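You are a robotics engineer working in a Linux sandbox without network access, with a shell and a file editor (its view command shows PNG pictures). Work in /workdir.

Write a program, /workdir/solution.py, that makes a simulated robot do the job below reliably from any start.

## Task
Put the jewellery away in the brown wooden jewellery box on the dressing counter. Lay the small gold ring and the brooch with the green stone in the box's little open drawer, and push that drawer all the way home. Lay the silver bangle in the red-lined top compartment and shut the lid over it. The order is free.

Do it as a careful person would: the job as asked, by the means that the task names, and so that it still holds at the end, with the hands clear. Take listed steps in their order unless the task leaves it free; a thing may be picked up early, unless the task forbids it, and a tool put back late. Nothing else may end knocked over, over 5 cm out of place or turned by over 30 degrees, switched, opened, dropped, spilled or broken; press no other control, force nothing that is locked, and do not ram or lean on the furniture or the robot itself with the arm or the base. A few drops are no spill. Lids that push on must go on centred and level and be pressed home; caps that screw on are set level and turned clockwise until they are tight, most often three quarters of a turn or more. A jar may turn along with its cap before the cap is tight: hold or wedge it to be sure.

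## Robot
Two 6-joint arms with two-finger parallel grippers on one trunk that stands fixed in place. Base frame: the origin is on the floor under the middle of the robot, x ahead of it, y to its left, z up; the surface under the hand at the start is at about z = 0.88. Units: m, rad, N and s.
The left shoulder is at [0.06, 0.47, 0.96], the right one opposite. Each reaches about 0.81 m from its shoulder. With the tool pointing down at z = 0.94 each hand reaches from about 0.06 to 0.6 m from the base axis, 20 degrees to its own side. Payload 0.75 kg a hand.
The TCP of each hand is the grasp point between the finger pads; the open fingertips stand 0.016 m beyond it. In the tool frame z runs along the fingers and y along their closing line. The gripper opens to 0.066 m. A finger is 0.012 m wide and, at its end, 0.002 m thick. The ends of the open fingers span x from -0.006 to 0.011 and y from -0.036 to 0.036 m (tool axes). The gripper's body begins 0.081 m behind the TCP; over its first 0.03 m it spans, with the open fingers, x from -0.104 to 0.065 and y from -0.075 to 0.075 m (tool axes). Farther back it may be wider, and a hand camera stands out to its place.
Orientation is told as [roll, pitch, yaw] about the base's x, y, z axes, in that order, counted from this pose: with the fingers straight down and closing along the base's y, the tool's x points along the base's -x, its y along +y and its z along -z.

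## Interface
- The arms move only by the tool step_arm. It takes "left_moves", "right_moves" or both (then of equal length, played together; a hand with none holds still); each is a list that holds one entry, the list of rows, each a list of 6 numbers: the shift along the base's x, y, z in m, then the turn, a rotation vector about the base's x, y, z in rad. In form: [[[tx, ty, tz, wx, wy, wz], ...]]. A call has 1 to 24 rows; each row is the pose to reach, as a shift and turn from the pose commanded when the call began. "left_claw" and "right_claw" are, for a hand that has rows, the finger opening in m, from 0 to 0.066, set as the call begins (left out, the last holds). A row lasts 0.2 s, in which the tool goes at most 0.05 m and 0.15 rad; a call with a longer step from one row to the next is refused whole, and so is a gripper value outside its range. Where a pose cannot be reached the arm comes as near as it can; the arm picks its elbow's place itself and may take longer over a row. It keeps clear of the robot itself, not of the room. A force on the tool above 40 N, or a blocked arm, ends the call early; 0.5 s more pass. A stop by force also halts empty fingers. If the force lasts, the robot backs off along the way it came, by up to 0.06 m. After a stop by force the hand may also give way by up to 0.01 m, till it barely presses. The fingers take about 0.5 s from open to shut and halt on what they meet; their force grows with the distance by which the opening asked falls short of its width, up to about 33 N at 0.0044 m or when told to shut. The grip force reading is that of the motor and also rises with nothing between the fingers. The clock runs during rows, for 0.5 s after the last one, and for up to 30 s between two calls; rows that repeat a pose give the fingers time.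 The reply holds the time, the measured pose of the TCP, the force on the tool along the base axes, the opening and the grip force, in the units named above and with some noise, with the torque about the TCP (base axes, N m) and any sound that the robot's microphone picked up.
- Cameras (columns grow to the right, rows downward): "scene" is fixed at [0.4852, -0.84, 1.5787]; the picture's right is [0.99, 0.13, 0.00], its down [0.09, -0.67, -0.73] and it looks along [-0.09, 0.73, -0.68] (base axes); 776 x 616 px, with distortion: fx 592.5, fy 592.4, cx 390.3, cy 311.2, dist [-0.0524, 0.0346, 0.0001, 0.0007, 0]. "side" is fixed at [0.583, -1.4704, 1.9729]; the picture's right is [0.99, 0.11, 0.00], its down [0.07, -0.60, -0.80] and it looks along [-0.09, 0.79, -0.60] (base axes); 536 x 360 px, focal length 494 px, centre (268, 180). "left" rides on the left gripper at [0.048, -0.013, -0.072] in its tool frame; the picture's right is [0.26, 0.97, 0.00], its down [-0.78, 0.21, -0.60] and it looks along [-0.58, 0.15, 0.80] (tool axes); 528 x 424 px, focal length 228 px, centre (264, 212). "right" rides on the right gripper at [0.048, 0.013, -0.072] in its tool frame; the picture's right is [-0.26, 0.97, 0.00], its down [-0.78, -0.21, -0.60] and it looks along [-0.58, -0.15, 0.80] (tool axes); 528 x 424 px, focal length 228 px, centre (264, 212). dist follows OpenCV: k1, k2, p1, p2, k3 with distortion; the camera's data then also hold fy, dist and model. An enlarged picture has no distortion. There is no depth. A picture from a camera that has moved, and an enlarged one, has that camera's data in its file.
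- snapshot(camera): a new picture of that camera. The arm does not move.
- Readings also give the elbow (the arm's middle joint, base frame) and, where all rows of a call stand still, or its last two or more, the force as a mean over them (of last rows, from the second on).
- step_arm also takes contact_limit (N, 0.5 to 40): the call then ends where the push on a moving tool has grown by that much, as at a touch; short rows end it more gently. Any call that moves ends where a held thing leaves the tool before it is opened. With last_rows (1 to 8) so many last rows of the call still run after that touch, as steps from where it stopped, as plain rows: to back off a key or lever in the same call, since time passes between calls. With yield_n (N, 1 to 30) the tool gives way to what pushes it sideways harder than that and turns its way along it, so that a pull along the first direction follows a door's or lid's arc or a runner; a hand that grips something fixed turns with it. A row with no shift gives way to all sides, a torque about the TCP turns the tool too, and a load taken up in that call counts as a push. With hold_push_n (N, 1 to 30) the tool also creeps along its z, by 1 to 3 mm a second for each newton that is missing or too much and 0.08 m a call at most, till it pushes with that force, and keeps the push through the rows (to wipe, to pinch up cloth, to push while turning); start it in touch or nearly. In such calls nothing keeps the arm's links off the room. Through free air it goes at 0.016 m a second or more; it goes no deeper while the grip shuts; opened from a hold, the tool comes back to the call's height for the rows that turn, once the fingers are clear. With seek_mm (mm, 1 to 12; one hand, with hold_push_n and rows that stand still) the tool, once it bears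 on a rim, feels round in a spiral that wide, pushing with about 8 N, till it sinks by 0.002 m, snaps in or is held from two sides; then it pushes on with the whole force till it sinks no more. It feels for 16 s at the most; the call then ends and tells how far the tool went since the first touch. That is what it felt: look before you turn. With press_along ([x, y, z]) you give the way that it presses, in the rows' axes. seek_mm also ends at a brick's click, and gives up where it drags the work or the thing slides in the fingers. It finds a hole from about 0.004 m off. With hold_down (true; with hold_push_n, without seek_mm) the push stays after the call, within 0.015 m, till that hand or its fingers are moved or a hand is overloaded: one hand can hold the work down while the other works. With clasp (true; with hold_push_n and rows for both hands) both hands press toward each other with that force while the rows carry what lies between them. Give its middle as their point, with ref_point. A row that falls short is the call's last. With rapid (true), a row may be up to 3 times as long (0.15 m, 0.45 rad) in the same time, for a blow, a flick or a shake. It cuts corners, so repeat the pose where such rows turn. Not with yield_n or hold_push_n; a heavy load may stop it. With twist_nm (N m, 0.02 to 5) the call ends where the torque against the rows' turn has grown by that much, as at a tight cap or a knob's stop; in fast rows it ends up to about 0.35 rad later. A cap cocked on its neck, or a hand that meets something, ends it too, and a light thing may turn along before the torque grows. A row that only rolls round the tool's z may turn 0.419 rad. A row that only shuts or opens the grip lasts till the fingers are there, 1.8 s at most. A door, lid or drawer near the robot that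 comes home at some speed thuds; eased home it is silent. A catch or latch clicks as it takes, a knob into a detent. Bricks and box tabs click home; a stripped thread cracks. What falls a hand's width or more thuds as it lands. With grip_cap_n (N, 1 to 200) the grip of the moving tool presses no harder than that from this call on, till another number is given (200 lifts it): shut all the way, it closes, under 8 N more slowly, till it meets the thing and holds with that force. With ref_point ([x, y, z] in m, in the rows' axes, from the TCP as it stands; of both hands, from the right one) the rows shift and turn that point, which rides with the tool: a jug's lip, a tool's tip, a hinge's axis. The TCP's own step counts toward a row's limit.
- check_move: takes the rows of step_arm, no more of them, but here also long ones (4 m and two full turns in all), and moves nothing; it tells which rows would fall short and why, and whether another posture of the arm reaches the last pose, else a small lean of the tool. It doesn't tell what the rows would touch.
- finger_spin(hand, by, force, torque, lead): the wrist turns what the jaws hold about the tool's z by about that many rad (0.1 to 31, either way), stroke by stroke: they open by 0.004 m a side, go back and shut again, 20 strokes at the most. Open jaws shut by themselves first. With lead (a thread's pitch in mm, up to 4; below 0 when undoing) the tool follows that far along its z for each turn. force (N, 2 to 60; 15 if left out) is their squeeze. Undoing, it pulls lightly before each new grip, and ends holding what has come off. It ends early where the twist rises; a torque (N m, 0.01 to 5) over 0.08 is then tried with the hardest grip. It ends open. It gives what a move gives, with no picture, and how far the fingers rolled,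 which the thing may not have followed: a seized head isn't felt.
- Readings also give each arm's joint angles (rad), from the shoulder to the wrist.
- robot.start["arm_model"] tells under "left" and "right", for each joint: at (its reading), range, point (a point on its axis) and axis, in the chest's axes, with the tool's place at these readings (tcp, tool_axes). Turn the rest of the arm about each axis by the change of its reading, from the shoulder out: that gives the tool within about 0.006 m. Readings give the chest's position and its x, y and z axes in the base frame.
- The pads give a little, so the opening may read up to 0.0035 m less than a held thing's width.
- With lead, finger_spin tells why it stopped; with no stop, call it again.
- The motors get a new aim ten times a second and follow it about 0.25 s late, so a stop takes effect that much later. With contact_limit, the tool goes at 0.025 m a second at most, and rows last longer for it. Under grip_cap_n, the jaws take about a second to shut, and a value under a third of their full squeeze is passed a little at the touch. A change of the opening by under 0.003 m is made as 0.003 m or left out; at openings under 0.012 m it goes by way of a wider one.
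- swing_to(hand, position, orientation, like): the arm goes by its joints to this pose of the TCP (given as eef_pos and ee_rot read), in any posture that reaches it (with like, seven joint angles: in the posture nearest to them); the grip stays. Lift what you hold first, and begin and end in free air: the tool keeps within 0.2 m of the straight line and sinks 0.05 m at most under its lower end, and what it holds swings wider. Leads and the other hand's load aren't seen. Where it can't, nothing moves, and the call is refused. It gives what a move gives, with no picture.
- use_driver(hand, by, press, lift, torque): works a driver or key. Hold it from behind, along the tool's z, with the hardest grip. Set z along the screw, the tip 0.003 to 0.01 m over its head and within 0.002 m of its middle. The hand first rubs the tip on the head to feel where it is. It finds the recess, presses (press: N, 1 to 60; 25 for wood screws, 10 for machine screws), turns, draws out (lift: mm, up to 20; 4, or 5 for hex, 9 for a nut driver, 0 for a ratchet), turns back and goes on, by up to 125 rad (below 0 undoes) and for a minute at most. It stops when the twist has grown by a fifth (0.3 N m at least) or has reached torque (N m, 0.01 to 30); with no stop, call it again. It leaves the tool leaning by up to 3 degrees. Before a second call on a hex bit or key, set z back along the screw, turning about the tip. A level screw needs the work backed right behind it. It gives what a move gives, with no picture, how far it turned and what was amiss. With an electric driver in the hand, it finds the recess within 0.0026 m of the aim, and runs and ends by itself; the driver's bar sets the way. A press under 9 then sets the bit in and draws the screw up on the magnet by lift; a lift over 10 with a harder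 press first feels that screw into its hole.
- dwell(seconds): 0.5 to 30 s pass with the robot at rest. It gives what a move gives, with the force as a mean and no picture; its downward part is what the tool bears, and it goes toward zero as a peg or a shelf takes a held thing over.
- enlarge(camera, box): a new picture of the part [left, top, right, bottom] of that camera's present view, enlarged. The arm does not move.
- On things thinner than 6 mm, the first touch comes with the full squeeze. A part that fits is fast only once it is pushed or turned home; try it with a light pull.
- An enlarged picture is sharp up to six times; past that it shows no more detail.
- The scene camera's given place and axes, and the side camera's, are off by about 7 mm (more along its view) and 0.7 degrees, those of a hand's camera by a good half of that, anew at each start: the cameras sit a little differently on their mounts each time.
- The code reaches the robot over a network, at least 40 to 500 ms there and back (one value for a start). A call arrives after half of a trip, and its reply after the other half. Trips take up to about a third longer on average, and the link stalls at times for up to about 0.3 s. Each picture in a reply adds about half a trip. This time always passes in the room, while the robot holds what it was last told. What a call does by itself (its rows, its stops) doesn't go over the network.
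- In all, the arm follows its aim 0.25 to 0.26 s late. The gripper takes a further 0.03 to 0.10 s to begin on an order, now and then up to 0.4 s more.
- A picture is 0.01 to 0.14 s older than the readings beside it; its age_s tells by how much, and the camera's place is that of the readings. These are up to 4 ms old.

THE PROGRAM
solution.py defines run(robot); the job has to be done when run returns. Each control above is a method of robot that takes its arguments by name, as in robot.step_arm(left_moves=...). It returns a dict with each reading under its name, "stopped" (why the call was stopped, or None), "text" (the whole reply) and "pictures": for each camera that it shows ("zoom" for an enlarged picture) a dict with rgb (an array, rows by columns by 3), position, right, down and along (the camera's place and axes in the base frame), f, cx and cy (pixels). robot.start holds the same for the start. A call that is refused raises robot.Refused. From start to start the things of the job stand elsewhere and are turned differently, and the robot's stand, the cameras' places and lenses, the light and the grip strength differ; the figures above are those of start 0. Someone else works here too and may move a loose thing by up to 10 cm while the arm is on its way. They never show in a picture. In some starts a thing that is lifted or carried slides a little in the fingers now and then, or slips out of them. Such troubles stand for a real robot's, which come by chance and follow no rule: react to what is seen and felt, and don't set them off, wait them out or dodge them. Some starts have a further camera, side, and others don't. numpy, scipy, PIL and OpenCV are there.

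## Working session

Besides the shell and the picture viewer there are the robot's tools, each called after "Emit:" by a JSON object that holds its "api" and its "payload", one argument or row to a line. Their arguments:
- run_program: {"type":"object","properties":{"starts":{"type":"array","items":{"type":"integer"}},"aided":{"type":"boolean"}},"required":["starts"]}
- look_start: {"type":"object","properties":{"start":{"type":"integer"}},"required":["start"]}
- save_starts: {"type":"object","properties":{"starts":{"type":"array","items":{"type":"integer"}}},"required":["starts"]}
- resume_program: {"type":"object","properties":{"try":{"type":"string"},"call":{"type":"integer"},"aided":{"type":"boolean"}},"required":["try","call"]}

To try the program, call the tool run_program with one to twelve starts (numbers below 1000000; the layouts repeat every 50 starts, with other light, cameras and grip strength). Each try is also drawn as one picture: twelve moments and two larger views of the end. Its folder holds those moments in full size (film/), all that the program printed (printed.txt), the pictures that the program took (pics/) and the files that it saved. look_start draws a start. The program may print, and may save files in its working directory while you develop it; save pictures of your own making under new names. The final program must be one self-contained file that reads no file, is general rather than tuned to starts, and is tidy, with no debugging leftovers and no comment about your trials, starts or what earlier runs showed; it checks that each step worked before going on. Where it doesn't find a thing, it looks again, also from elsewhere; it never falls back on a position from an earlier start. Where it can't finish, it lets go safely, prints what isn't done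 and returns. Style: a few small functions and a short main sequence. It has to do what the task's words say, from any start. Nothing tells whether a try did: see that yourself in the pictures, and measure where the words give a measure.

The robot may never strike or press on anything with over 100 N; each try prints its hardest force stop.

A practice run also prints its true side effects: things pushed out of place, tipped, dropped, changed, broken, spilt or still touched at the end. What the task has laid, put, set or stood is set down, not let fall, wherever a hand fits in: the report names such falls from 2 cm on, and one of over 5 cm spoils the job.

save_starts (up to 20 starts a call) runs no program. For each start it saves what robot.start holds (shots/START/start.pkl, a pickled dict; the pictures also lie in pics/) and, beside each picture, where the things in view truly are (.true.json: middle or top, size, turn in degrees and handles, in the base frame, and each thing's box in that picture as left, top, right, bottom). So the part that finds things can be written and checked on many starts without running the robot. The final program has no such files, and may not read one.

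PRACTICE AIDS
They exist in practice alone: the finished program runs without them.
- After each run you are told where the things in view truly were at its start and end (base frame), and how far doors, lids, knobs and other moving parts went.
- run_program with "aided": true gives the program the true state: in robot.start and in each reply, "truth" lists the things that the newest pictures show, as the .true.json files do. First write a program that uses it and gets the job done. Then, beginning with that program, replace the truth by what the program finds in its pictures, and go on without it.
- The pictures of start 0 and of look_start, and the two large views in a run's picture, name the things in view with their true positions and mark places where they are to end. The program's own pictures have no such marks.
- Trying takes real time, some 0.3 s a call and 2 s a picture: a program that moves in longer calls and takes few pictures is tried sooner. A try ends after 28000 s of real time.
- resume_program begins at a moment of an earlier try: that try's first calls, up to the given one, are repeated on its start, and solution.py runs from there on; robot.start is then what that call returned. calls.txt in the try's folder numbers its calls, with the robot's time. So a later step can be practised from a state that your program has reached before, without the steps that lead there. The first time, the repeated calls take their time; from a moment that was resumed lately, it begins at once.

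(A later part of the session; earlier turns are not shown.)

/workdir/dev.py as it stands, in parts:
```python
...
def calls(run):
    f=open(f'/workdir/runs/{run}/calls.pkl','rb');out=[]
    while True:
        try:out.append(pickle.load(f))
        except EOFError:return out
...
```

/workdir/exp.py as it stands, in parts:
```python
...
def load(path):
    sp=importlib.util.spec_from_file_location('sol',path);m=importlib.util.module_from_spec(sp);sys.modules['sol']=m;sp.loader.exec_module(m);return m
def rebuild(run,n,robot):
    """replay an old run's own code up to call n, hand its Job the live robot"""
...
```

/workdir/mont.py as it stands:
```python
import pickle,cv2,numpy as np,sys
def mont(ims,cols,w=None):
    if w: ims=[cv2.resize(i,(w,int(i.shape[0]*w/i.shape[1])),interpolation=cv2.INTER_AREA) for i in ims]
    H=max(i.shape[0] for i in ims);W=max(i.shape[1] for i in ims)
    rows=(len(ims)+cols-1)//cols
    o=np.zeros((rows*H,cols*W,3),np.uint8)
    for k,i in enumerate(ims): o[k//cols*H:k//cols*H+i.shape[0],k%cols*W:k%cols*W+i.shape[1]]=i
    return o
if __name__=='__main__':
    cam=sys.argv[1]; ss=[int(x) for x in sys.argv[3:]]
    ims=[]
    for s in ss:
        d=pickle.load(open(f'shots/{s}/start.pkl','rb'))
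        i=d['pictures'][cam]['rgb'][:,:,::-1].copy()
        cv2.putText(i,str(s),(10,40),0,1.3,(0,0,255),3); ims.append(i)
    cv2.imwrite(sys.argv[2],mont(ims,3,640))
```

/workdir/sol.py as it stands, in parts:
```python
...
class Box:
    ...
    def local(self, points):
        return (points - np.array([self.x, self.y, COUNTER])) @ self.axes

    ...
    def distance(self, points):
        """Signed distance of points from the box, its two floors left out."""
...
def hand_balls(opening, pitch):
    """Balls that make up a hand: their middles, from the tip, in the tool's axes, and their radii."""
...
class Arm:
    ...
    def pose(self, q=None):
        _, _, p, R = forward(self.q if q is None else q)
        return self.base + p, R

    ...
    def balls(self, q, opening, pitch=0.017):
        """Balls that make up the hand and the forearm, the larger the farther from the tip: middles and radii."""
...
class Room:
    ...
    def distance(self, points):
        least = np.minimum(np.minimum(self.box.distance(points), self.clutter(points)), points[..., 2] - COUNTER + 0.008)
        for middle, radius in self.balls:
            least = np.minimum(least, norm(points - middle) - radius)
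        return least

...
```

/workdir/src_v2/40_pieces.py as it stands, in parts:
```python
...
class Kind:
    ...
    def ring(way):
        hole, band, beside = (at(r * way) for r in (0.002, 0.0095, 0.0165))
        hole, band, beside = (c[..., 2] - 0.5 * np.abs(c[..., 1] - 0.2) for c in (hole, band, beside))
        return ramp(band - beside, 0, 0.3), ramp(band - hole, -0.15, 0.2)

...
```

```bash
cd /workdir && cat src/90_main.py; cat devsol.py tracer.py build.sh ed.py; cat t4.py t11.py t21.py
```

```text
# ---------------------------------------------------------------- the job

PIECES = (BANGLE, BROOCH, RING)


def candidates(view, box, kind, around, taken):
    """Where a piece may lie near a point, on the counter or in or on the box: [(score, place), ...], best first."""
    found = []
    for height in (0.002, DRAWER_FLOOR, LID_TOP if box.lid < 0.1 else TOP_FLOOR):
        if height < 0.005 or box.distance(around) < 0.1:
            for score, spot in spot_piece(view, kind, np.r_[around[:2], COUNTER + height + kind.half], (0.13, 0.13)):
                rests = abs(box.height_under(spot) - height) < 0.004 and (height > 0.005 or box.distance(spot) > kind.radius - 0.004)
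                if rests and all(norm(spot - box.world(other)) > 0.02 for other in taken):
                    found.append((score, spot - kind.half * UP))
    return sorted(found, key=lambda pair: -pair[0])


class Job:
    """What is known: the room, where the loose pieces were last seen, and where in the box the others lie."""

    def __init__(self, robot):
        self.robot, self.arms = robot, [Arm(robot, "right"), Arm(robot, "left")]
        self.arms[0].other, self.arms[1].other = self.arms[::-1]
        self.room, self.loose, self.laid = None, {}, {}

    def park(self, arm):
        if not arm.parked:
            arm.move(find_path(arm, self.room, arm.rest) if self.room else [arm.rest], learn=False)

    def fixed_view(self):
        for arm in self.arms:
            self.park(arm)
        return make_view(self.robot.snapshot(camera="scene")["pictures"]["scene"])

    def survey(self):
        """Find the box, and at first the clutter, with the fixed camera."""
        view = self.fixed_view()
        like = self.room.box if self.room else Box(0, 0, 0)
        box, share = fit_box(view, search_box(view, like))
        for other in (replace(like, lid=0.0), replace(like, lid=LID_UP), replace(like, drawer=0.03)):
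            if share < 0.75:
                box, share = max((box, share), fit_box(view, search_box(view, other)), key=lambda fit: fit[1])
        if share < 0.45:
            raise Trouble("the box is not to be seen")
        self.room = self.room.having(box) if self.room else Room(view, box)

    def inspect_box(self, arm, guesses=()):
        box = self.room.box
        arm.grip(OPEN)
        travel(arm, self.room, viewpoint(arm, self.room, box.world([0.03, 0, 0.04]), (0.26, 0.33, 0.4), box.axes @ [0.2, 0, 0.98]))
        view = arm.look()
        self.room.box = arm.see_box(view, [box, *guesses])
        return arm.place_view(view, arm.error)

    def use(self, arm):
        """Get the other arm out of the way, and let this one learn where it is."""
        self.park(arm.other)
        if not arm.knows_box:
            self.inspect_box(arm)

    def leads(self, kind):
        """Places worth a close look for a piece: where it was, what the fixed camera takes for jewellery, the rest."""
        if kind in self.loose:
            yield self.loose[kind]
        view, middle = self.fixed_view(), np.array([0.47, 0, COUNTER + 0.007])
        found = [pair for other in PIECES if other not in self.laid
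                 for pair in spot_piece(view, other, middle, (0.25, 0.65), 0.0015)[:3]]
        yield from (spot for _, spot in sorted(found, key=lambda pair: -pair[0]))
        yield self.room.box.world([0, 0, 0])
        yield from grid(self.room.front + np.array([0.12, 0.28]), [-0.4, -0.2, 0, 0.2, 0.4], [COUNTER])

    def look_at(self, place):
        """The nearer arm, and its view of a place."""
        arm = min(self.arms, key=lambda arm: norm(arm.base - place) + 0.15 * arm.parked)
        self.use(arm)
        if norm(self.room.box.local(place)[:2] - [0.03, 0]) < 0.09:
            return arm, self.inspect_box(arm)
        toward = (arm.base - place) * [0.5, 0.5, 0] + UP
        arm.grip(OPEN)
        travel(arm, self.room, viewpoint(arm, self.room, place, (0.2, 0.26, 0.34), toward / norm(toward)))
        return arm, arm.look()

    def find(self, kind):
        """Look with a hand till a piece is seen in an enlarged picture, noting others that lie about. Returns the view."""
        visited = []
        for lead in self.leads(kind):
            if any(norm(lead - other) < 0.08 for other in visited[1:]):
                continue
            visited.append(lead)
            arm, view = self.look_at(lead)
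            found = {other: candidates(view, self.room.box, other, lead, self.laid.values())
                     for other in PIECES if other not in self.laid}
            seen = {other: pairs[0][1] for other, pairs in found.items() if pairs and pairs[0][0] > 0.7}
            for _, place in found[kind][:3]:
                seen[kind] = sight(arm.look(view.frame(place, kind.radius + 0.025)), kind, place, 0.012, 0.4)
                if seen[kind] is not None:
                    self.loose.update(seen)
                    self.room.flatten(seen)
                    return view
        raise Trouble(f"the {kind.name} is not to be seen")

    def stow(self, kind):
        """Bring a piece into the box, by way of the counter if need be, and see it lying there."""
        for _ in range(4):
            view, room = self.find(kind), self.room
            if is_home(room.box, kind, self.loose[kind]):
                self.laid[kind] = room.box.local(self.loose.pop(kind))
                return
            others = [place for other, place in self.loose.items() if other is not kind]
            arm, middle, R, spot = choose_grip(self.arms, room, kind, self.loose[kind], view, homes(room.box, kind, self.laid), others)
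            self.use(arm)
            take(arm, room, kind, self.loose[kind], middle, R)
            if spot is None:
                self.loose[kind] = lay_in_box(arm, room, homes(room.box, kind, self.laid))
            else:
                self.loose[kind] = set_on_counter(arm, room, spot[None])
        raise Trouble(f"the {kind.name} does not get into the box")

    def shut_lid(self):
        if self.room.box.lid > 0.35:
            arm, *how = choose_lid_hold(self.arms, self.room)
            self.use(arm)
            lower_lid(arm, self.room, *how)
            self.inspect_box(arm, [replace(self.room.box, lid=angle) for angle in (0.3, LID_UP)])
        if self.room.box.lid > 0.35:
            raise Trouble("the lid is still open")

    def shut_drawer(self):
        """One hand pushes the drawer while the other holds the box down by its lid."""
        for arm in sorted(self.arms, key=lambda arm: arm.parked):
            self.use(arm)
        arm, push, hold = choose_shutting(self.arms, self.room)
        self.park(arm)
        hold_down(arm.other, self.room, *hold)
        push_drawer(arm, self.room, *push)
        arm.other.lift(HOVER)
        self.use(arm)
        self.inspect_box(arm, [replace(self.room.box, drawer=out) for out in (0.012, 0.03, DRAWER_OUT)])
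        if self.room.box.drawer > 0.003 or self.room.box.lid > 0.07:
            raise Trouble("the drawer or the lid is not home")

    def back_off(self):
        """Raise the hands, and set down on the counter what one of them still holds."""
        for arm in self.arms:
            if not arm.parked:
                arm.lift(HOVER)
            if arm.load and arm.opening < 0.003:
                self.loose[arm.load.kind], arm.load = np.r_[arm.pose()[0][:2], COUNTER], None
            if arm.load:
                kind = arm.load.kind
                self.loose[kind] = set_on_counter(arm, self.room, staging_places(self.room, [arm], self.loose.values()))

    def attempt(self, step):
        """Do a step, after a trouble again from a fresh look. Tells whether it was done."""
        for number in range(6):
            try:
                if number:
                    self.back_off()
                if number or not self.room:
                    self.survey()
                step()
                return True
            except (Trouble, self.robot.Refused) as trouble:
                print(f"Trouble: {trouble}.")
        return False

    def withdraw(self):
        if any(arm.load for arm in self.arms):
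            raise Trouble("a hand is not empty")
        for arm in self.arms:
            self.park(arm)


def run(robot):
    job = Job(robot)
    steps = {f"lay the {kind.name} in the box": partial(job.stow, kind) for kind in PIECES}
    steps.update({"shut the lid": job.shut_lid, "shut the drawer": job.shut_drawer})
    for arm in job.arms:
        arm.reset_aim()
    for name in list(steps):
        if not job.attempt(steps[name]):
            break
        del steps[name]
    job.attempt(job.withdraw)
    print("Not done: " + "; ".join(steps) + "." if steps else "The jewellery is put away.")
import sys,shutil,importlib.util; sys.path.insert(0,'/workdir')
import dev,traceback
def load(path):
    sp=importlib.util.spec_from_file_location('sol',path);m=importlib.util.module_from_spec(sp);sys.modules['sol']=m;sp.loader.exec_module(m);return m
def run(robot):
    shutil.copy('/workdir/sol.py','sol_used.py');sol=load('sol_used.py');r=dev.Logged(robot)
    load_trace=importlib.util.spec_from_file_location('tr','/workdir/tracer.py');t=importlib.util.module_from_spec(load_trace);load_trace.loader.exec_module(t)
    t.install(sol,r,open('trace.txt','w'))
    try: sol.run(r)
    except Exception: print(traceback.format_exc()[-900:])
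"""wraps sol's functions to write a trace (dev only)"""
import numpy as np,time,traceback,pickle
def install(sol,r,out):
    np.set_printoptions(precision=1,suppress=True,linewidth=220)
    mm=lambda v:(np.asarray(v)*1e3).round(1)
    def log(*a): print('%3d %5.1f'%(r.n,r.last['clock']),*a,file=out,flush=True)
    def wrap(o,name,after=None,before=None):
        if not hasattr(o,name): return
        f=getattr(o,name)
        def g(*a,**k):
            if before: before(*a,**k)
            try: v=f(*a,**k)
            except sol.Trouble as t:
                if not hasattr(t,'told'): log('TROUBLE in',name,t);t.told=1
                raise
            if after: after(v,*a,**k)
            return v
        setattr(o,name,g)
    def tr(name):
        t=r.truth.get(name);return '' if not t else ('T',mm(t['centre']),'tilt %s'%t.get('tilt'),t.get('now',''))
    def trbox():
        T=r.truth
        if 'jewellery box' not in T: return ''
        return 'T',mm(T['jewellery box']['centre'][:2]),(T['jewellery box']['yaw']-90)%360,T.get('jewellery box drawer',{}).get('now'),T.get('jewellery box lid',{}).get('now')
    def box(b): return mm([b.x,b.y]),'yaw %.1f drawer %.1f lid %.1f'%(np.degrees(b.yaw)%360,b.drawer*1e3,np.degrees(b.lid))
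    def ang(R):
        y,p,x=sol.Rotation.from_matrix(R@sol.DOWN).as_euler('ZXY',degrees=True);return '(yaw %.0f roll %.0f pitch %.0f)'%(y,p,x)
    st={'shares':[],'spots':[]}
    def heard(v,a,*x,**k):
        for l in r.last['text'].split('\n'):
            if l.startswith('heard'): log('HEARD',l)
    wrap(sol.Arm,'send',heard)
    wrap(sol.Arm,'move',lambda v,a,path,*x,**k:log('    mv',a.name[0],len(path),'tip',mm(a.pose()[0]),'e',mm(a.pose()[0]-a.pose(path[-1])[0]),'F',np.round(r.last[a.name+'_contact_force']),'bear %.1f bend %.2f'%(a.bearing,a.q[2])))
    wrap(sol.Arm,'grip',lambda v,a,w:w or log('    grip',a.opening,r.last[a.name+'_finger_force']))
    wrap(sol.Arm,'see_box',lambda v,a,*x,**k:log('  see_box',a.name[0],st['shares'],'dtip',mm(a.pose()[0]-st['p']),*box(v),*trbox()),lambda a,*x,**k:st.update(p=a.pose()[0],shares=[]))
    wrap(sol,'fit_outline',lambda v,*a,**k:st['shares'].append(round(float(v[2]),2)))
    wrap(sol,'fit_box',lambda v,*a,**k:log('box',*box(v[0]),'share %.2f'%v[1],*trbox()))
    wrap(sol,'spot_piece',lambda v,*a,**k:st['spots'].extend(v))
    top=lambda:[(round(s,2),mm(p).round().astype(int).tolist()) for s,p in sorted(st['spots'],key=lambda x:-x[0])[:2]]
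    clear=lambda *a,**k:st.update(spots=[])
    wrap(sol,'candidates',lambda v,view,b,kind,*a:log('  cand',kind.name,[(round(s,2),mm(p).round().astype(int).tolist()) for s,p in v[:2]],*tr(kind.name)[:2]))
    wrap(sol,'sight',lambda v,view,kind,place,*a:log('  sight',kind.name,None if v is None else mm(v-place),top()[:1],*tr(kind.name)),clear)
    wrap(sol,'feel',lambda v,a,p,*x,**k:log('  feel off',None if v is None else mm(v-p)))
    wrap(sol,'cheapest',lambda v,c,what:c.min()>2.5 and log('  cost',what,'%.1f'%c.min()))
    wrap(sol,'take',lambda v,a,*x:log('took',mm(a.load.middle),a.opening),lambda a,room,kind,place,middle,R:log('TAKE',a.name,kind.name,mm(place),mm(middle[1]),ang(R)))
    wrap(sol,'choose_laying',lambda v,a,room,*x:log('LAY',a.name,mm(v[0]),'local',mm(room.box.local(v[0])),ang(v[1]),'askew %.0f'%np.degrees(v[2])))
    wrap(sol,'push_drawer',None,lambda a,room,across,f,l:log('DRAWER',a.name,across,ang(f),ang(l)))
    wrap(sol,'hold_down',None,lambda a,room,p,R:log('HOLD',a.name,mm(room.box.local(p)),ang(R)))
    wrap(sol,'lower_lid',None,lambda a,room,across,R:log('LID',a.name,across,ang(R)))
    for n in('find_path','lay_in_box','set_on_counter','check_hold'): wrap(sol,n)
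    for n in('survey','stow','shut_lid','shut_drawer','find'): wrap(sol.Job,n)
    def keep(job,*a):
        for o in(job,*job.arms): o.robot=None
        pickle.dump(job,open('ck_%03d.pkl'%r.n,'wb'))
        for o in(job,*job.arms): o.robot=r
    wrap(sol.Job,'attempt',None,keep)
cat src/[0-9]*.py > sol.py
def sub(f,a,b):
    s=open('src/'+f).read();assert s.count(a)==1,(f,a,s.count(a));open('src/'+f,'w').write(s.replace(a,b))
def between(f,a,b,new):
    s=open('src/'+f).read();i=s.index(a);j=s.index(b,i);open('src/'+f,'w').write(s[:i]+new+s[j:])
import pickle,json,glob
from vis0 import *
from xlib import rz
from mont import mont
np.set_printoptions(precision=2,suppress=True,linewidth=170)
def load(s):
    d=pickle.load(open(f'shots/{s}/start.pkl','rb'));T={}
    for f in glob.glob(f'shots/{s}/pics/*.true.json'):
        for t in json.load(open(f))['things']: T[t['name']]=t
    return d,T
if __name__=='__main__':
  ims=[]
  for s in range(40):
    d,T=load(s);c=d['pictures']['scene'];cam=Cam(c)
    K=np.array([[c['f'],0,c['cx']-.5],[0,c['fy'],c['cy']-.5],[0,0,1]]);cam.rgb=cv2.undistort(c['rgb'],K,c['dist'])
    ctr=np.array(T['ring']['centre'])+[-.015,-.02,0]
    y,x=np.meshgrid(np.arange(.11,-.11,-.001),np.arange(.08,-.08,-.001))
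    uv=(cam.proj(ctr+np.dstack([x,y,0*x]))-.5).astype(np.float32)
    im=cv2.remap(cam.rgb,uv[...,0],uv[...,1],cv2.INTER_CUBIC)[:,:,::-1].copy();cv2.putText(im,str(s),(3,155),0,.5,(255,0,0),2);ims.append(im)
    if s%3 or 'jewel box' not in T: continue
    B=rz(np.radians(T['jewel box']['yaw']-90));o=np.array(T['jewel box']['top'])-[0,0,.039]
    H,W=cam.rgb.shape[:2];g=np.dstack(np.meshgrid(np.arange(W)+.5,np.arange(H)+.5)).reshape(-1,2)
    lab=cast(box_parts(),(cam.p-o)@B,cam.rays(g)@B)[1].reshape(H,W)
    gb,rg,a=woodness(cam.rgb)
    out=[]
    for l in(1,2):
        m=cv2.erode((lab==l).astype(np.uint8),np.ones((11,11)))>0
        out+=[np.percentile(v[m],[10,50,90]) if m.any() else None for v in(gb,rg)]+[np.percentile(a[m].max(1),[10,50,90]).round() if m.any() else None]
    print(s,*out)
  cv2.imwrite('v/a.png',mont(ims,8))
from sol import *
import sol
from t4 import load
import time,sys
np.set_printoptions(precision=2,suppress=True,linewidth=190)
class R_: pass
def world(s):
    d,T=load(s);r=R_();r.start=d
    arms=[Arm(r,h) for h in('right','left')];arms[0].other,arms[1].other=arms[::-1]
    for a in arms: a.reading=a.rest.copy()
    t=T['jewel box'];box=Box(*t['top'][:2],np.radians(t['yaw']-90))
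    pieces={k:np.array(T[k.name]['centre'])*[1,1,0]+[0,0,.884] for k in(RING,BROOCH,BANGLE)}
    rx=T['ring']['centre'][0];ry=T['ring']['centre'][1]
    def fs(view,box,cells):
        y=cells[0,:,1];return rx-.325,np.where(abs(y-ry-.425)<.045,rx-.052,rx-.055)
    sol.free_strip=fs
    room=Room(None,box);room.flatten(pieces)
    return arms,room,pieces
def ang(R):
    y,p,x=Rotation.from_matrix(R@DOWN).as_euler('ZXY',degrees=True);return '(%.0f %.0f %.0f)'%(y,p,x)
if __name__=='__main__':
 C=[];ch=sol.cheapest
 def c2(c,w): C.append(round(float(c.min()),1));return ch(c,w)
 sol.cheapest=c2
 for s in range(int(sys.argv[1]),int(sys.argv[2])):
    arms,room,pieces=world(s);t=time.time();C.clear()
    try:
        a,ac,R=choose_lid_hold(arms,room);o=['lid',a.name[0],ac,ang(R)]
        room.box.lid=0;a,push,hold=choose_shutting(arms,room)
        o+=['push',a.name[0],push[0],ang(push[1]),ang(push[2]),'hold',room.box.local(hold[0])[:2]*1e3,'lean %.0f'%np.degrees(np.arccos(-hold[1][2,2])),'bend %.2f'%a.other.joints(*hold)[2]]
    except Trouble as e: o=[e]
    print(s,C,*o,round(time.time()-t),flush=True)
import sys,exp,dev,numpy as np
run,n=sys.argv[1],int(sys.argv[2])
sol=exp.load(f'/workdir/runs/{run}/sol_used.py');r=dev.Replay(run);fp=sol.find_path
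np.set_printoptions(precision=0,suppress=True,linewidth=200)
def f(arm,room,goal):
    p=fp(arm,room,goal)
    if r.n==n:
        kn=np.r_[[arm.q],p];q=np.array([np.interp(np.linspace(0,4,25),range(5),k) for k in kn.T]).T
        pts,rad=arm.balls(q,arm.opening,0.01);d=room.box.distance(pts);tip,R=arm.pose(q)
        for i in range(len(q)):
            rim=tip[i]+(arm.load.middle+arm.load.kind.radius*sol.circle(36)@arm.load.axes.T)@R[i].T if arm.load else tip[i][None]
            j=(d[i]-rad).argmin()
            if i%2==0 or min((d[i]-rad).min(),room.box.distance(rim).min()-.01)<0.012: print(i,tip[i]*1e3,'loc',room.box.local(tip[i])*1e3,'hand',j,len(rad),'%.0f'%(1e3*(d[i]-rad)[j]),'rim %.0f'%(1e3*room.box.distance(rim).min()),'q',(q[i]*100))
        raise dev.End
    return p
sol.find_path=f
try: sol.run(r)
except dev.End: pass
for k in range(n+1,n+4): print(k,r.c[k][0],[l for l in r.c[k][2]['text'].split('\n') if 'heard' in l or 'eef_pos' in l and 'left' in l])
```

```bash
cd /workdir && ls runs runs/011_start38 && cat dev.py exp.py m.py && grep -n . runs/011_start38/trace.txt | cut -c1-200 | sed -n 1,140p | grep -v ' mv ' | head -70
```

```text
runs:
003_start0
004_start0
004_start11
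004_start8
005_start0
006_start28
006_start7
007_start0
007_start14
007_start7
008_start14
009_start0
009_start14
009_start22
010_start0
011_start0
011_start1
011_start15
011_start29
011_start38
011_start7

runs/011_start38:
__pycache__
calls.pkl
calls.txt
ck_002.pkl
ck_055.pkl
ck_151.pkl
ck_337.pkl
ck_349.pkl
ck_387.pkl
film
film.png
pics
printed.txt
sol_used.py
solution.py
trace.txt
"""development harness: logs every call so a run can be replayed offline"""
import pickle,zlib,time,numpy as np
class Logged:
    def __init__(s,robot):
        s._r=robot;s.start=robot.start;s.Refused=robot.Refused;s._f=open('calls.pkl','wb');s.n=0;s.last=robot.start;s.truth={}
        s._put('start',{},robot.start)
    def _put(s,name,kw,o):
        pickle.dump((name,kw,o),s._f);s._f.flush()
        if isinstance(o,dict):
            if 'clock' in o: s.last=o
            for t in o.get('truth') or []: s.truth[t['name']]=t
    def __getattr__(s,name):
        f=getattr(s._r,name)
        def call(**kw):
            try:o=f(**kw)
            except s.Refused as e:
                s._put(name,kw,str(e));raise
            s.n+=1;s._put(name,kw,o);return o
        return call
def calls(run):
    f=open(f'/workdir/runs/{run}/calls.pkl','rb');out=[]
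    while True:
        try:out.append(pickle.load(f))
        except EOFError:return out
class End(BaseException):pass
class Replay:
    class Refused(Exception):pass
    def __init__(s,run):
        s.c=calls(run);s.start=s.c[0][2];s.n=0;s.last=s.start;s.truth={t['name']:t for t in s.start.get('truth') or []}
    def __getattr__(s,name):
        def call(**kw):
            s.n+=1
            if s.n>=len(s.c) or s.c[s.n][0]!=name: raise End(f'{s.n} {name}')
            o=s.c[s.n][2]
            if isinstance(o,str): raise s.Refused(o)
            if 'clock' in o: s.last=o
            for t in o.get('truth') or []: s.truth[t['name']]=t
            return o
        return call
import sys; sys.path.insert(0,'/workdir')
import importlib.util,numpy as np,dev
def load(path):
    sp=importlib.util.spec_from_file_location('sol',path);m=importlib.util.module_from_spec(sp);sys.modules['sol']=m;sp.loader.exec_module(m);return m
def rebuild(run,n,robot):
    """replay an old run's own code up to call n, hand its Job the live robot"""
    sol=load(f'/workdir/runs/{run}/sol_used.py');r=dev.Replay(run);r.c=r.c[:n+1];J=[]
    init=sol.Job.__init__
    def i2(s,*a): init(s,*a);J.append(s)
    sol.Job.__init__=i2
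    try: sol.run(r)
    except dev.End: pass
    job=J[0];job.robot=robot
    for a in job.arms: a.robot=robot
    return sol,job
import sys,cv2
from mont import mont
# m.py out cols width files...
ims=[cv2.imread(f) for f in sys.argv[4:]]
w=int(sys.argv[3])
cv2.imwrite(sys.argv[1],mont(ims,int(sys.argv[2]),w or None))
3:  5   7.7 box [348.8   1. ] yaw 100.1 drawer 59.8 lid 85.0 share 0.85 T [352.   8.] 101.0 0.06 85.0
5:  9  16.2   see_box r [0.83] dtip [ -6.5 -11.2   7.8] [348.7   1.2] yaw 99.9 drawer 59.2 lid 84.8 T [352.   8.] 101.0 0.06 85.0
7: 12  22.2   cand bangle [(0.96, [556, -466, 882]), (0.17, [542, -350, 882])] T [ 560. -460.  888.]
8: 12  22.2   cand brooch [(0.95, [550, -356, 882])] T [ 552. -357.  887.]
9: 12  22.2   cand ring [(0.93, [572, -397, 882]), (0.13, [549, -350, 882])] T [ 575. -395.  887.]
10: 13  22.2   sight bangle [0.9 1.6 0. ] [(0.98, [557, -465, 886])] T [ 560. -460.  888.] tilt 0 
11: 13  22.2   cost take the bangle 8.7
12: 13  22.2 TAKE right bangle [ 557.2 -464.6  882. ] 32.0 (yaw 135 roll 0 pitch 30)
14: 17  35.9   sight bangle [1.3 0.7 0. ] [(0.52, [558, -464, 886])] T [ 560. -460.  888.] tilt 0 
16: 19  37.5   sight bangle [-0.   0.3  0. ] [(0.71, [558, -464, 886])] T [ 560. -460.  888.] tilt 0 
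19: 21  39.9   feel off [ 0.   0.  11.5]
21: 23  40.8   sight bangle [-2.4  3.6  0. ] [(0.49, [556, -460, 898])] T [ 560. -460.  888.] tilt 0 
24: 26  43.5   sight bangle [0.6 0.  0. ] [(0.74, [557, -460, 898])] T [ 560. -460.  888.] tilt 0 
31: 32  50.0   feel off [ 0.  0. -0.]
33: 34  51.0   sight bangle [-0.6 -0.2  0. ] [(0.68, [556, -460, 898])] T [ 560. -460.  888.] tilt 0 
34: 35  52.8     grip 0.0078 33.3
36: 36  54.4 took [-1.6 32.  -3. ] 0.0078
37: 36  54.4   cost lay the bangle down 5.5
38: 36  54.4 LAY right [329.   -2.3 919. ] local [ 0. 20. 39.] (yaw 135 roll -22 pitch 30) askew 23
40: 39  62.8   sight bangle [1.4 2.8 0. ] [(0.55, [1, 3, 0])] T [336.   2. 987.] tilt 21 
41: 39  62.8   see_box r [0.88] dtip [ 0.9 -3.  -2.3] [348.8   1.8] yaw 100.0 drawer 59.2 lid 85.0 T [352.   8.] 101.0 0.06 85.0
46: 44  67.6   sight bangle [2.  1.7 0. ] [(0.6, [2, 2, 0])] T [337.   5. 975.] tilt 23 
47: 44  67.6   see_box r [0.9] dtip [ 0.1  0.1 -0.4] [348.9   1.7] yaw 100.1 drawer 59.2 lid 85.0 T [352.   8.] 101.0 0.06 85.0
54: 54  81.8   see_box r [0.95] dtip [1.  1.6 1.1] [348.4   0.9] yaw 100.2 drawer 59.1 lid 85.0 T [352.   8.] 101.0 0.06 85.0
55: 54  81.8   cand bangle [(0.96, [335, -1, 919]), (0.15, [302, -112, 882])] T [338.   6. 923.]
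56: 54  81.8   cand brooch [(0.06, [284, -121, 882])] T [ 551. -359.  887.]
57: 54  81.8   cand ring [] T [ 574. -397.  887.]
58: 55  81.8   sight bangle [-0.   0.3  0. ] [(1.0, [335, -1, 924])] T [338.   6. 923.] tilt 0 
60: 58  89.2   cand brooch [(0.98, [547, -362, 882])] T [ 551. -359.  887.]
61: 58  89.2   cand ring [(0.74, [569, -403, 882]), (0.14, [550, -370, 882])] T [ 574. -397.  887.]
62: 59  89.2   sight brooch [-2.   0.8  0. ] [(0.99, [545, -361, 885])] T [ 551. -359.  887.] tilt 0 
63: 59  89.2   cost take the brooch 11.7
64: 59  89.2 TAKE right brooch [ 544.8 -361.4  882. ] 0.0 (yaw -45 roll 0 pitch -15)
66: 62 101.8   sight brooch [ 7.2 -9.4  0. ] [(0.71, [552, -371, 885])] T [ 551. -359.  887.] tilt 0 
70: 66 105.2   sight brooch [ 1.6 -2.2  0. ] [(0.63, [554, -373, 885])] T [ 551. -359.  887.] tilt 0 
73: 68 107.7   feel off [ 0.   0.  10.4]
75: 70 108.6   sight brooch [-7.5  9.3  0. ] [(0.98, [546, -364, 895])] T [ 551. -359.  887.] tilt 0 
78: 73 111.5   sight brooch [ 0.6 -0.7  0. ] [(1.0, [547, -364, 895])] T [ 551. -359.  887.] tilt 0 
85: 79 117.9   feel off [ 0.   0.  -0.1]
87: 81 118.8   sight brooch [ 0.3 -0.2  0. ] [(0.99, [547, -365, 895])] T [ 551. -359.  887.] tilt 0 
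88: 82 120.5     grip 0.0337 33.0
90: 83 122.1 took [-0.8  0.  -1.5] 0.0337
91: 83 122.1   cost lay the brooch down 10.6
92: 83 122.1 LAY right [305.6  70.  891. ] local [75.6 30.  11. ] (yaw 60 roll 0 pitch -15) askew 1
94: 86 130.9   sight brooch [ 0.2 -0.4  0. ] [(0.98, [0, 0, 0])] T [309.  71. 949.] tilt 0 
95: 86 130.9   see_box r [0.74] dtip [-0.4 -2.4 -5.1] [348.5   1.6] yaw 100.2 drawer 58.2 lid 85.0 T [352.   8.] 101.0 0.06 85.0
98: 89 133.8   sight brooch [-1.1  1.1  0. ] [(0.56, [-1, 1, 0])] T [307.  75. 935.] tilt 1 
99: 89 133.8   see_box r [0.82] dtip [-0.1 -0.2 -0.8] [348.6   1.7] yaw 100.2 drawer 57.4 lid 85.0 T [352.   8.] 101.0 0.06 85.0
103: 93 139.6 TROUBLE in send the right arm was stopped: stopped in row 2 (right hand): the force on the tool passed its limit at 40 N (the readings are from after the stop); the commanded pose is now
105: 94 141.0 LAY right [ 360. -175.  880.] local [-175.9   19.9    0. ] (yaw 30 roll 0 pitch -15) askew 1
115:103 156.3   feel off [0.  0.  1.8]
119:109 165.6 box [349.1  -2.3] yaw 101.2 drawer 58.8 lid 84.1 share 0.86 T [352.   4.] 102.0 0.06 83.0
121:112 171.4   cand brooch [(1.0, [360, -178, 882])] T [ 365. -171.  883.]
122:112 171.4   cand ring [(0.19, [366, -180, 882])] T [ 578. -394.  887.]
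123:113 171.4   sight brooch [0.1 0.  0. ] [(1.0, [360, -178, 885])] T [ 365. -171.  883.] tilt 0 
124:113 171.4   cost take the brooch 10.8
125:113 171.4 TAKE right brooch [ 360.3 -177.7  882. ] 0.0 (yaw 75 roll 0 pitch -7)
127:116 181.1   sight brooch [-0.7  0.9  0. ] [(1.0, [360, -177, 885])] T [ 365. -171.  883.] tilt 0 
132:121 185.8   sight brooch [0.3 0.1 0. ] [(1.0, [360, -177, 885])] T [ 365. -171.  883.] tilt 0 
139:127 192.0   feel off [ 0.   0.  -0.1]
```

View /workdir/start0/pics/000_scene.png

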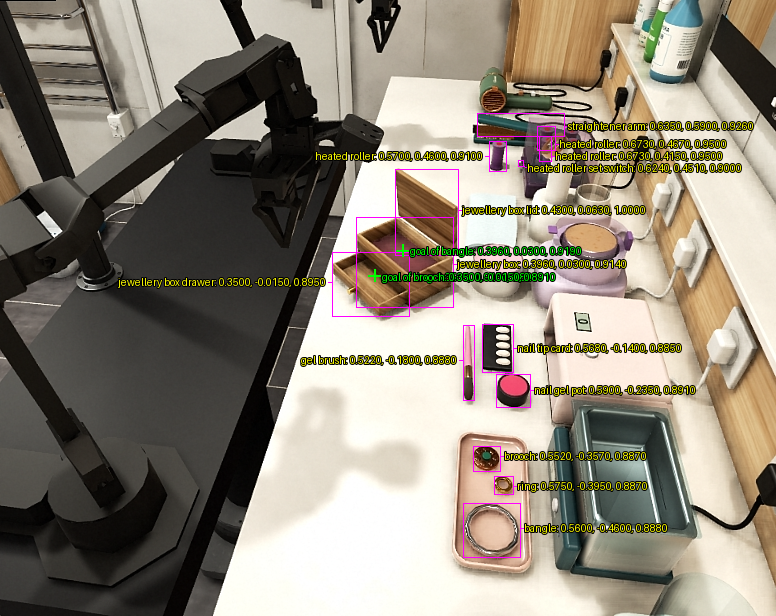

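```bash
cd /workdir && sed -n 92,106p runs/011_start38/trace.txt | cut -c1-330; cat > t22.py <<'E'
import sys,exp,dev,numpy as np
run,n=sys.argv[1],int(sys.argv[2])
sol,job=exp.rebuild(run,n,None)
np.set_printoptions(precision=1,suppress=True,linewidth=200)
arm=job.arms[int(sys.argv[3])];box=job.room.box
pts,rad=arm.balls(arm.q,arm.opening,0.005);d=box.distance(pts)
hand,r0=sol.hand_balls(arm.opening,0.005);r0=np.r_[r0,np.full(8,.03)]
for j in np.argsort(d-r0)[:8]: print(j,hand[min(j,len(hand)-1)]*1e3,'local',box.local(pts[j])*1e3,'gap %.1f'%((d-r0)[j]*1e3))
print('tip',box.local(arm.pose()[0])*1e3,arm.q)
c=dev.calls(run)
print(c[n][2]['text'][:1500])
E
python3 t22.py 011_start38 92 0; ls runs/011_start38/pics | head -30
```

```text
 83 122.1 LAY right [305.6  70.  891. ] local [75.6 30.  11. ] (yaw 60 roll 0 pitch -15) askew 1
 85 130.9     mv r 4 tip [307.2  68.8 953.9] e [ 1.8 -0.9  1.4] F [-11. -28.  -6.] bear -12.6 bend 0.60
 86 130.9   sight brooch [ 0.2 -0.4  0. ] [(0.98, [0, 0, 0])] T [309.  71. 949.] tilt 0 
 86 130.9   see_box r [0.74] dtip [-0.4 -2.4 -5.1] [348.5   1.6] yaw 100.2 drawer 58.2 lid 85.0 T [352.   8.] 101.0 0.06 85.0
 87 132.8     mv r 1 tip [305.3  68.9 935.3] e [ 0.2 -1.   2.8] F [1. 2. 5.] bear -2.6 bend 0.63
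 88 133.8     mv r 1 tip [304.7  69.9 933.8] e [-0.5 -0.1  1.3] F [-1. -1.  6.] bear -2.6 bend 0.63
 89 133.8   sight brooch [-1.1  1.1  0. ] [(0.56, [-1, 1, 0])] T [307.  75. 935.] tilt 1 
 89 133.8   see_box r [0.82] dtip [-0.1 -0.2 -0.8] [348.6   1.7] yaw 100.2 drawer 57.4 lid 85.0 T [352.   8.] 101.0 0.06 85.0
 90 135.8     mv r 1 tip [303.9  77.3 923.1] e [-2.2  5.9 12.6] F [ 1.  8. 15.] bear 6.9 bend 0.65
 91 137.0     mv r 1 tip [304.   78.5 921.7] e [-2.1  7.  11.2] F [ 7. 28. 21.] bear 12.9 bend 0.66
 92 138.1     mv r 1 tip [303.9  76.6 921.1] e [-2.1  5.2 10.6] F [ 5. 25. 19.] bear 11.4 bend 0.67
 93 139.6 TROUBLE in send the right arm was stopped: stopped in row 2 (right hand): the force on the tool passed its limit at 40 N (the readings are from after the stop); the commanded pose is now the measured one
 94 141.0     mv r 1 tip [307.   68.3 944.4] e [  3.6  -7.1 -11.4] F [ -4. -10.  -7.] bear -13.7 bend 0.59
 94 141.0 LAY right [ 360. -175.  880.] local [-175.9   19.9    0. ] (yaw 30 roll 0 pitch -15) askew 1
 95 147.5     mv r 4 tip [ 357.4 -181.1  919.7] e [-3.3 -6.5  3.2] F [10. 13. -0.] bear -10.4 bend 1.66
132 [ 15.3 -31.5 -30. ] local [43.8 21.  65.6] gap -1.8
131 [ 13.7 -29.2 -25. ] local [47.6 20.9 61.3] gap -0.4
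115 [ 17.  -19.8 -35. ] local [48.8 32.  69.9] gap 2.0
133 [ 17.  -33.9 -35. ] local [40.  21.1 69.9] gap 2.8
114 [ 15.3 -19.5 -30. ] local [51.3 30.3 65.6] gap 3.3
130 [ 12.  -26.8 -20. ] local [51.4 20.8 57. ] gap 3.4
113 [ 13.7 -19.2 -25. ] local [53.9 28.6 61.2] gap 5.9
116 [ 18.7 -20.4 -40. ] local [46.1 33.5 74.2] gap 6.2
tip [81.6 30.7 41.1] [ 1.2  0.9  0.7 -0.   1.2  0.1]
clock: 138.1
left_eef_pos: [0.1837, 0.6273, 1.1482]
left_ee_rot: [0.002, -0.173, 0.906]
left_contact_force: [-0.5, 0.8, 0.0]
left_torque: [0.01, -0.02, 0.0]
left_gripper_width: 0.066
left_finger_force: 0.0
left_joint angles: [-0.902, -0.585, 0.0, 1.81, -0.002, 1.745, 0.002]
left_elbow: [-0.0119, 0.3791, 1.243]
right_eef_pos: [0.3036, 0.0898, 0.9365]
right_ee_rot: [-0.071, -0.326, 1.112]
right_contact_force: [5.1, 24.6, 18.6]
right_torque: [-0.6, -0.15, 0.16]
right_gripper_width: 0.0337
right_finger_force: 33.0
right_joint angles: [1.192, 0.749, 0.0, 0.867, -0.103, 1.208, 0.113]
right_elbow: [0.152, -0.2401, 1.1388]
right joints allow a turn about the tool's z of: [2.793, -3.142]
chest position: [-0.0, 0.0002, 0.96]
chest axes: [[1.0, 0.0, 0.0002], [0.0, 1.0, -0.0003], [-0.0002, 0.0003, 1.0]]
000_left.json
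000_left.png
000_right.json
000_right.png
000_scene.json
000_scene.png
000_side.json
000_side.png
006_scene.json
006_scene.png
007_scene.json
007_scene.png
011_right.json
011_right.png
015_right.json
015_right.png
016_zoom.json
016_zoom.png
021_right.json
021_right.png
023_right.json
023_right.png
028_right.json
028_right.png
031_right.json
031_right.png
041_right.json
041_right.png
047_right.json
047_right.png
```

```bash
cd /workdir && cp -r src src_v3 && cat > t23.py <<'E'
from t11 import *
o=[]
for s in range(40):
    d,T=load(s);t=T['jewel box'];r=T['ring']['centre']
    o.append('%2d box(%4d %4d) yaw%4d fr%4d ring(%d %d)'%(s,t['top'][0]*1e3,t['top'][1]*1e3,(t['yaw']-90)%360,r[0]*1e3-325,r[0]*1e3,r[1]*1e3))
for i in range(20): print(o[i],'  |  ',o[i+20])
E
python3 t23.py; cat ds.py dv.py; ls data
```

```text
 0 box( 396   30) yaw 224 fr 250 ring(575 -395)   |   20 box( 412  192) yaw 201 fr 350 ring(675 -195)
 1 box( 359  191) yaw 163 fr 250 ring(575 -195)   |   21 box( 282   69) yaw 110 fr 200 ring(525 -395)
 2 box( 403  242) yaw 206 fr 250 ring(575 -295)   |   22 box( 314  184) yaw  32 fr 250 ring(575 -195)
 3 box( 325  153) yaw 237 fr 250 ring(575 -295)   |   23 box( 316  173) yaw  67 fr 250 ring(575 -195)
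 4 box( 330  144) yaw 100 fr 250 ring(575 -195)   |   24 box( 273   68) yaw 327 fr 200 ring(525 -395)
 5 box( 327  -69) yaw   0 fr 200 ring(525 -345)   |   25 box( 347  171) yaw 216 fr 250 ring(575 -295)
 6 box( 363   18) yaw 209 fr 250 ring(575 -345)   |   26 box( 323  -47) yaw 190 fr 200 ring(525 -345)
 7 box( 310  154) yaw  16 fr 200 ring(525 -245)   |   27 box( 344   94) yaw 159 fr 200 ring(525 -345)
 8 box( 292   44) yaw 170 fr 200 ring(525 -345)   |   28 box( 285  227) yaw  17 fr 200 ring(525 -245)
 9 box( 409  207) yaw 214 fr 250 ring(575 -295)   |   29 box( 324  136) yaw 142 fr 200 ring(525 -145)
10 box( 291  143) yaw   6 fr 200 ring(525 -145)   |   30 box( 376  123) yaw 114 fr 250 ring(575 -195)
11 box( 342   34) yaw  45 fr 200 ring(525 -345)   |   31 box( 337  158) yaw 348 fr 200 ring(525 -145)
12 box( 361  -11) yaw  28 fr 200 ring(525 -345)   |   32 box( 358  205) yaw 327 fr 200 ring(525 -145)
13 box( 308  -44) yaw  64 fr 200 ring(525 -395)   |   33 box( 293   87) yaw 243 fr 200 ring(525 -345)
14 box( 353  -17) yaw 210 fr 200 ring(525 -295)   |   34 box( 394  108) yaw 184 fr 200 ring(525 -395)
15 box( 289   33) yaw  90 fr 200 ring(525 -295)   |   35 box( 362   93) yaw 291 fr 200 ring(525 -345)
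16 box( 323  -56) yaw  86 fr 200 ring(525 -345)   |   36 box( 305  111) yaw  22 fr 200 ring(525 -345)
17 box( 272   87) yaw 286 fr 200 ring(525 -395)   |   37 box( 327  168) yaw 217 fr 250 ring(575 -295)
18 box( 312  167) yaw 175 fr 250 ring(575 -195)   |   38 box( 352    8) yaw 101 fr 250 ring(575 -395)
19 box( 319  173) yaw 347 fr 200 ring(525 -145)   |   39 box( 294   83) yaw 299 fr 200 ring(525 -345)
"""dataset of hand views from logged runs: (run, call, raw picture, placed view, truth, box, load, tag)"""
import sys,pickle,numpy as np,dev,exp,os,cv2
def extract(run):
    sol=exp.load(f'/workdir/runs/{run}/sol_used.py');r=dev.Replay(run);out=[];J=[]
    init=sol.Job.__init__
    def i2(s,*a): init(s,*a);J.append(s)
    sol.Job.__init__=i2
    look=sol.Arm.look
    def note(e,a,v):
        e.update(p=v.p,R=v.R,tip=a.pose(),lens=a.lens,lens_axes=a.lens_axes)
    def l2(a,*x,**k):
        v=look(a,*x,**k);o=r.c[r.n][2]
        import inspect
        names=[f.function for f in inspect.stack()[1:7]]
        e=dict(run=run,n=r.n,arm=a.name,pic=list(o['pictures'].values())[0],white=a.white,clear=v.clear>0.5,truth={k:dict(t) for k,t in r.truth.items() if k in('ring','bangle','brooch','jewellery box')},fresh=[t['name'] for t in o.get('truth') or []],
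          box=J[0].room.box.state,opening=a.opening,load=a.load and (a.load.kind.name,a.load.middle.copy(),a.load.axes.copy()),by=names)
        note(e,a,v);out.append(e);return v
    sol.Arm.look=l2
    sb=sol.Arm.see_box
    def s2(a,v,*x,**k):
        b=sb(a,v,*x,**k);note(out[-1],a,a.place_view(v,a.error));out[-1]['box']=b.state;return b
    sol.Arm.see_box=s2
    try: sol.run(r)
    except dev.End as e: print('end',e)
    return out
if __name__=='__main__':
    os.makedirs('data',exist_ok=True)
    for run in sys.argv[1:]:
        d=extract(run);print(run,len(d));pickle.dump(d,open(f'data/{run}.pkl','wb'))
import pickle,numpy as np,cv2,sys,glob
import sol
from dataclasses import replace
from mont import mont
K={'ring':sol.RING,'brooch':sol.BROOCH,'bangle':sol.BANGLE}
def entries(runs=None):
    for f in sorted(glob.glob('data/*.pkl')):
        if runs and not any(r in f for r in runs): continue
        yield from pickle.load(open(f,'rb'))
def view_of(e):
    v=sol.make_view(e['pic'],e['white']);v.clear[:]=e['clear'];return replace(v,p=e['p'],R=e['R'])
def place(e,name):
    """truth in the program's frame (by the box's offset)"""
    T=e['truth'];b=T['jewellery box'];c=np.array(T[name]['centre']);
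    return c+np.r_[e['box'][:2]-b['centre'][:2],0]
def ortho(e,c,half=0.06,step=0.0005):
    v=view_of(e);rgb=e['pic']['rgb']
    xs=np.arange(-half,half,step);cells=c+np.stack(np.meshgrid(xs,xs,[0.],indexing='ij'),-1)[:,:,0]
    return v.sample(rgb,v.project(cells))[...,::-1].copy()
if __name__=='__main__':
    name=sys.argv[1];ims=[]
    for e in entries(sys.argv[3:]):
        if name not in e['fresh']: continue
        if e['run']=='009_start0' and e['n']>150: continue
        c=place(e,name);d=np.linalg.norm(c-e['p'])
        if d>float(sys.argv[2]): continue
        h={'bangle':0.06,'brooch':0.036,'ring':0.03}[name]
        im=ortho(e,c,h,h/90);cv2.putText(im,'%s:%d %.2f'%(e['run'][9:],e['n'],d),(2,12),0,0.42,(0,255,0),1);ims.append(im)
    print(len(ims));cv2.imwrite('v/o.png',mont(ims[:42],7))
009_start0.pkl
009_start14.pkl
009_start22.pkl
011_start0.pkl
011_start1.pkl
011_start15.pkl
011_start29.pkl
011_start38.pkl
011_start7.pkl
```

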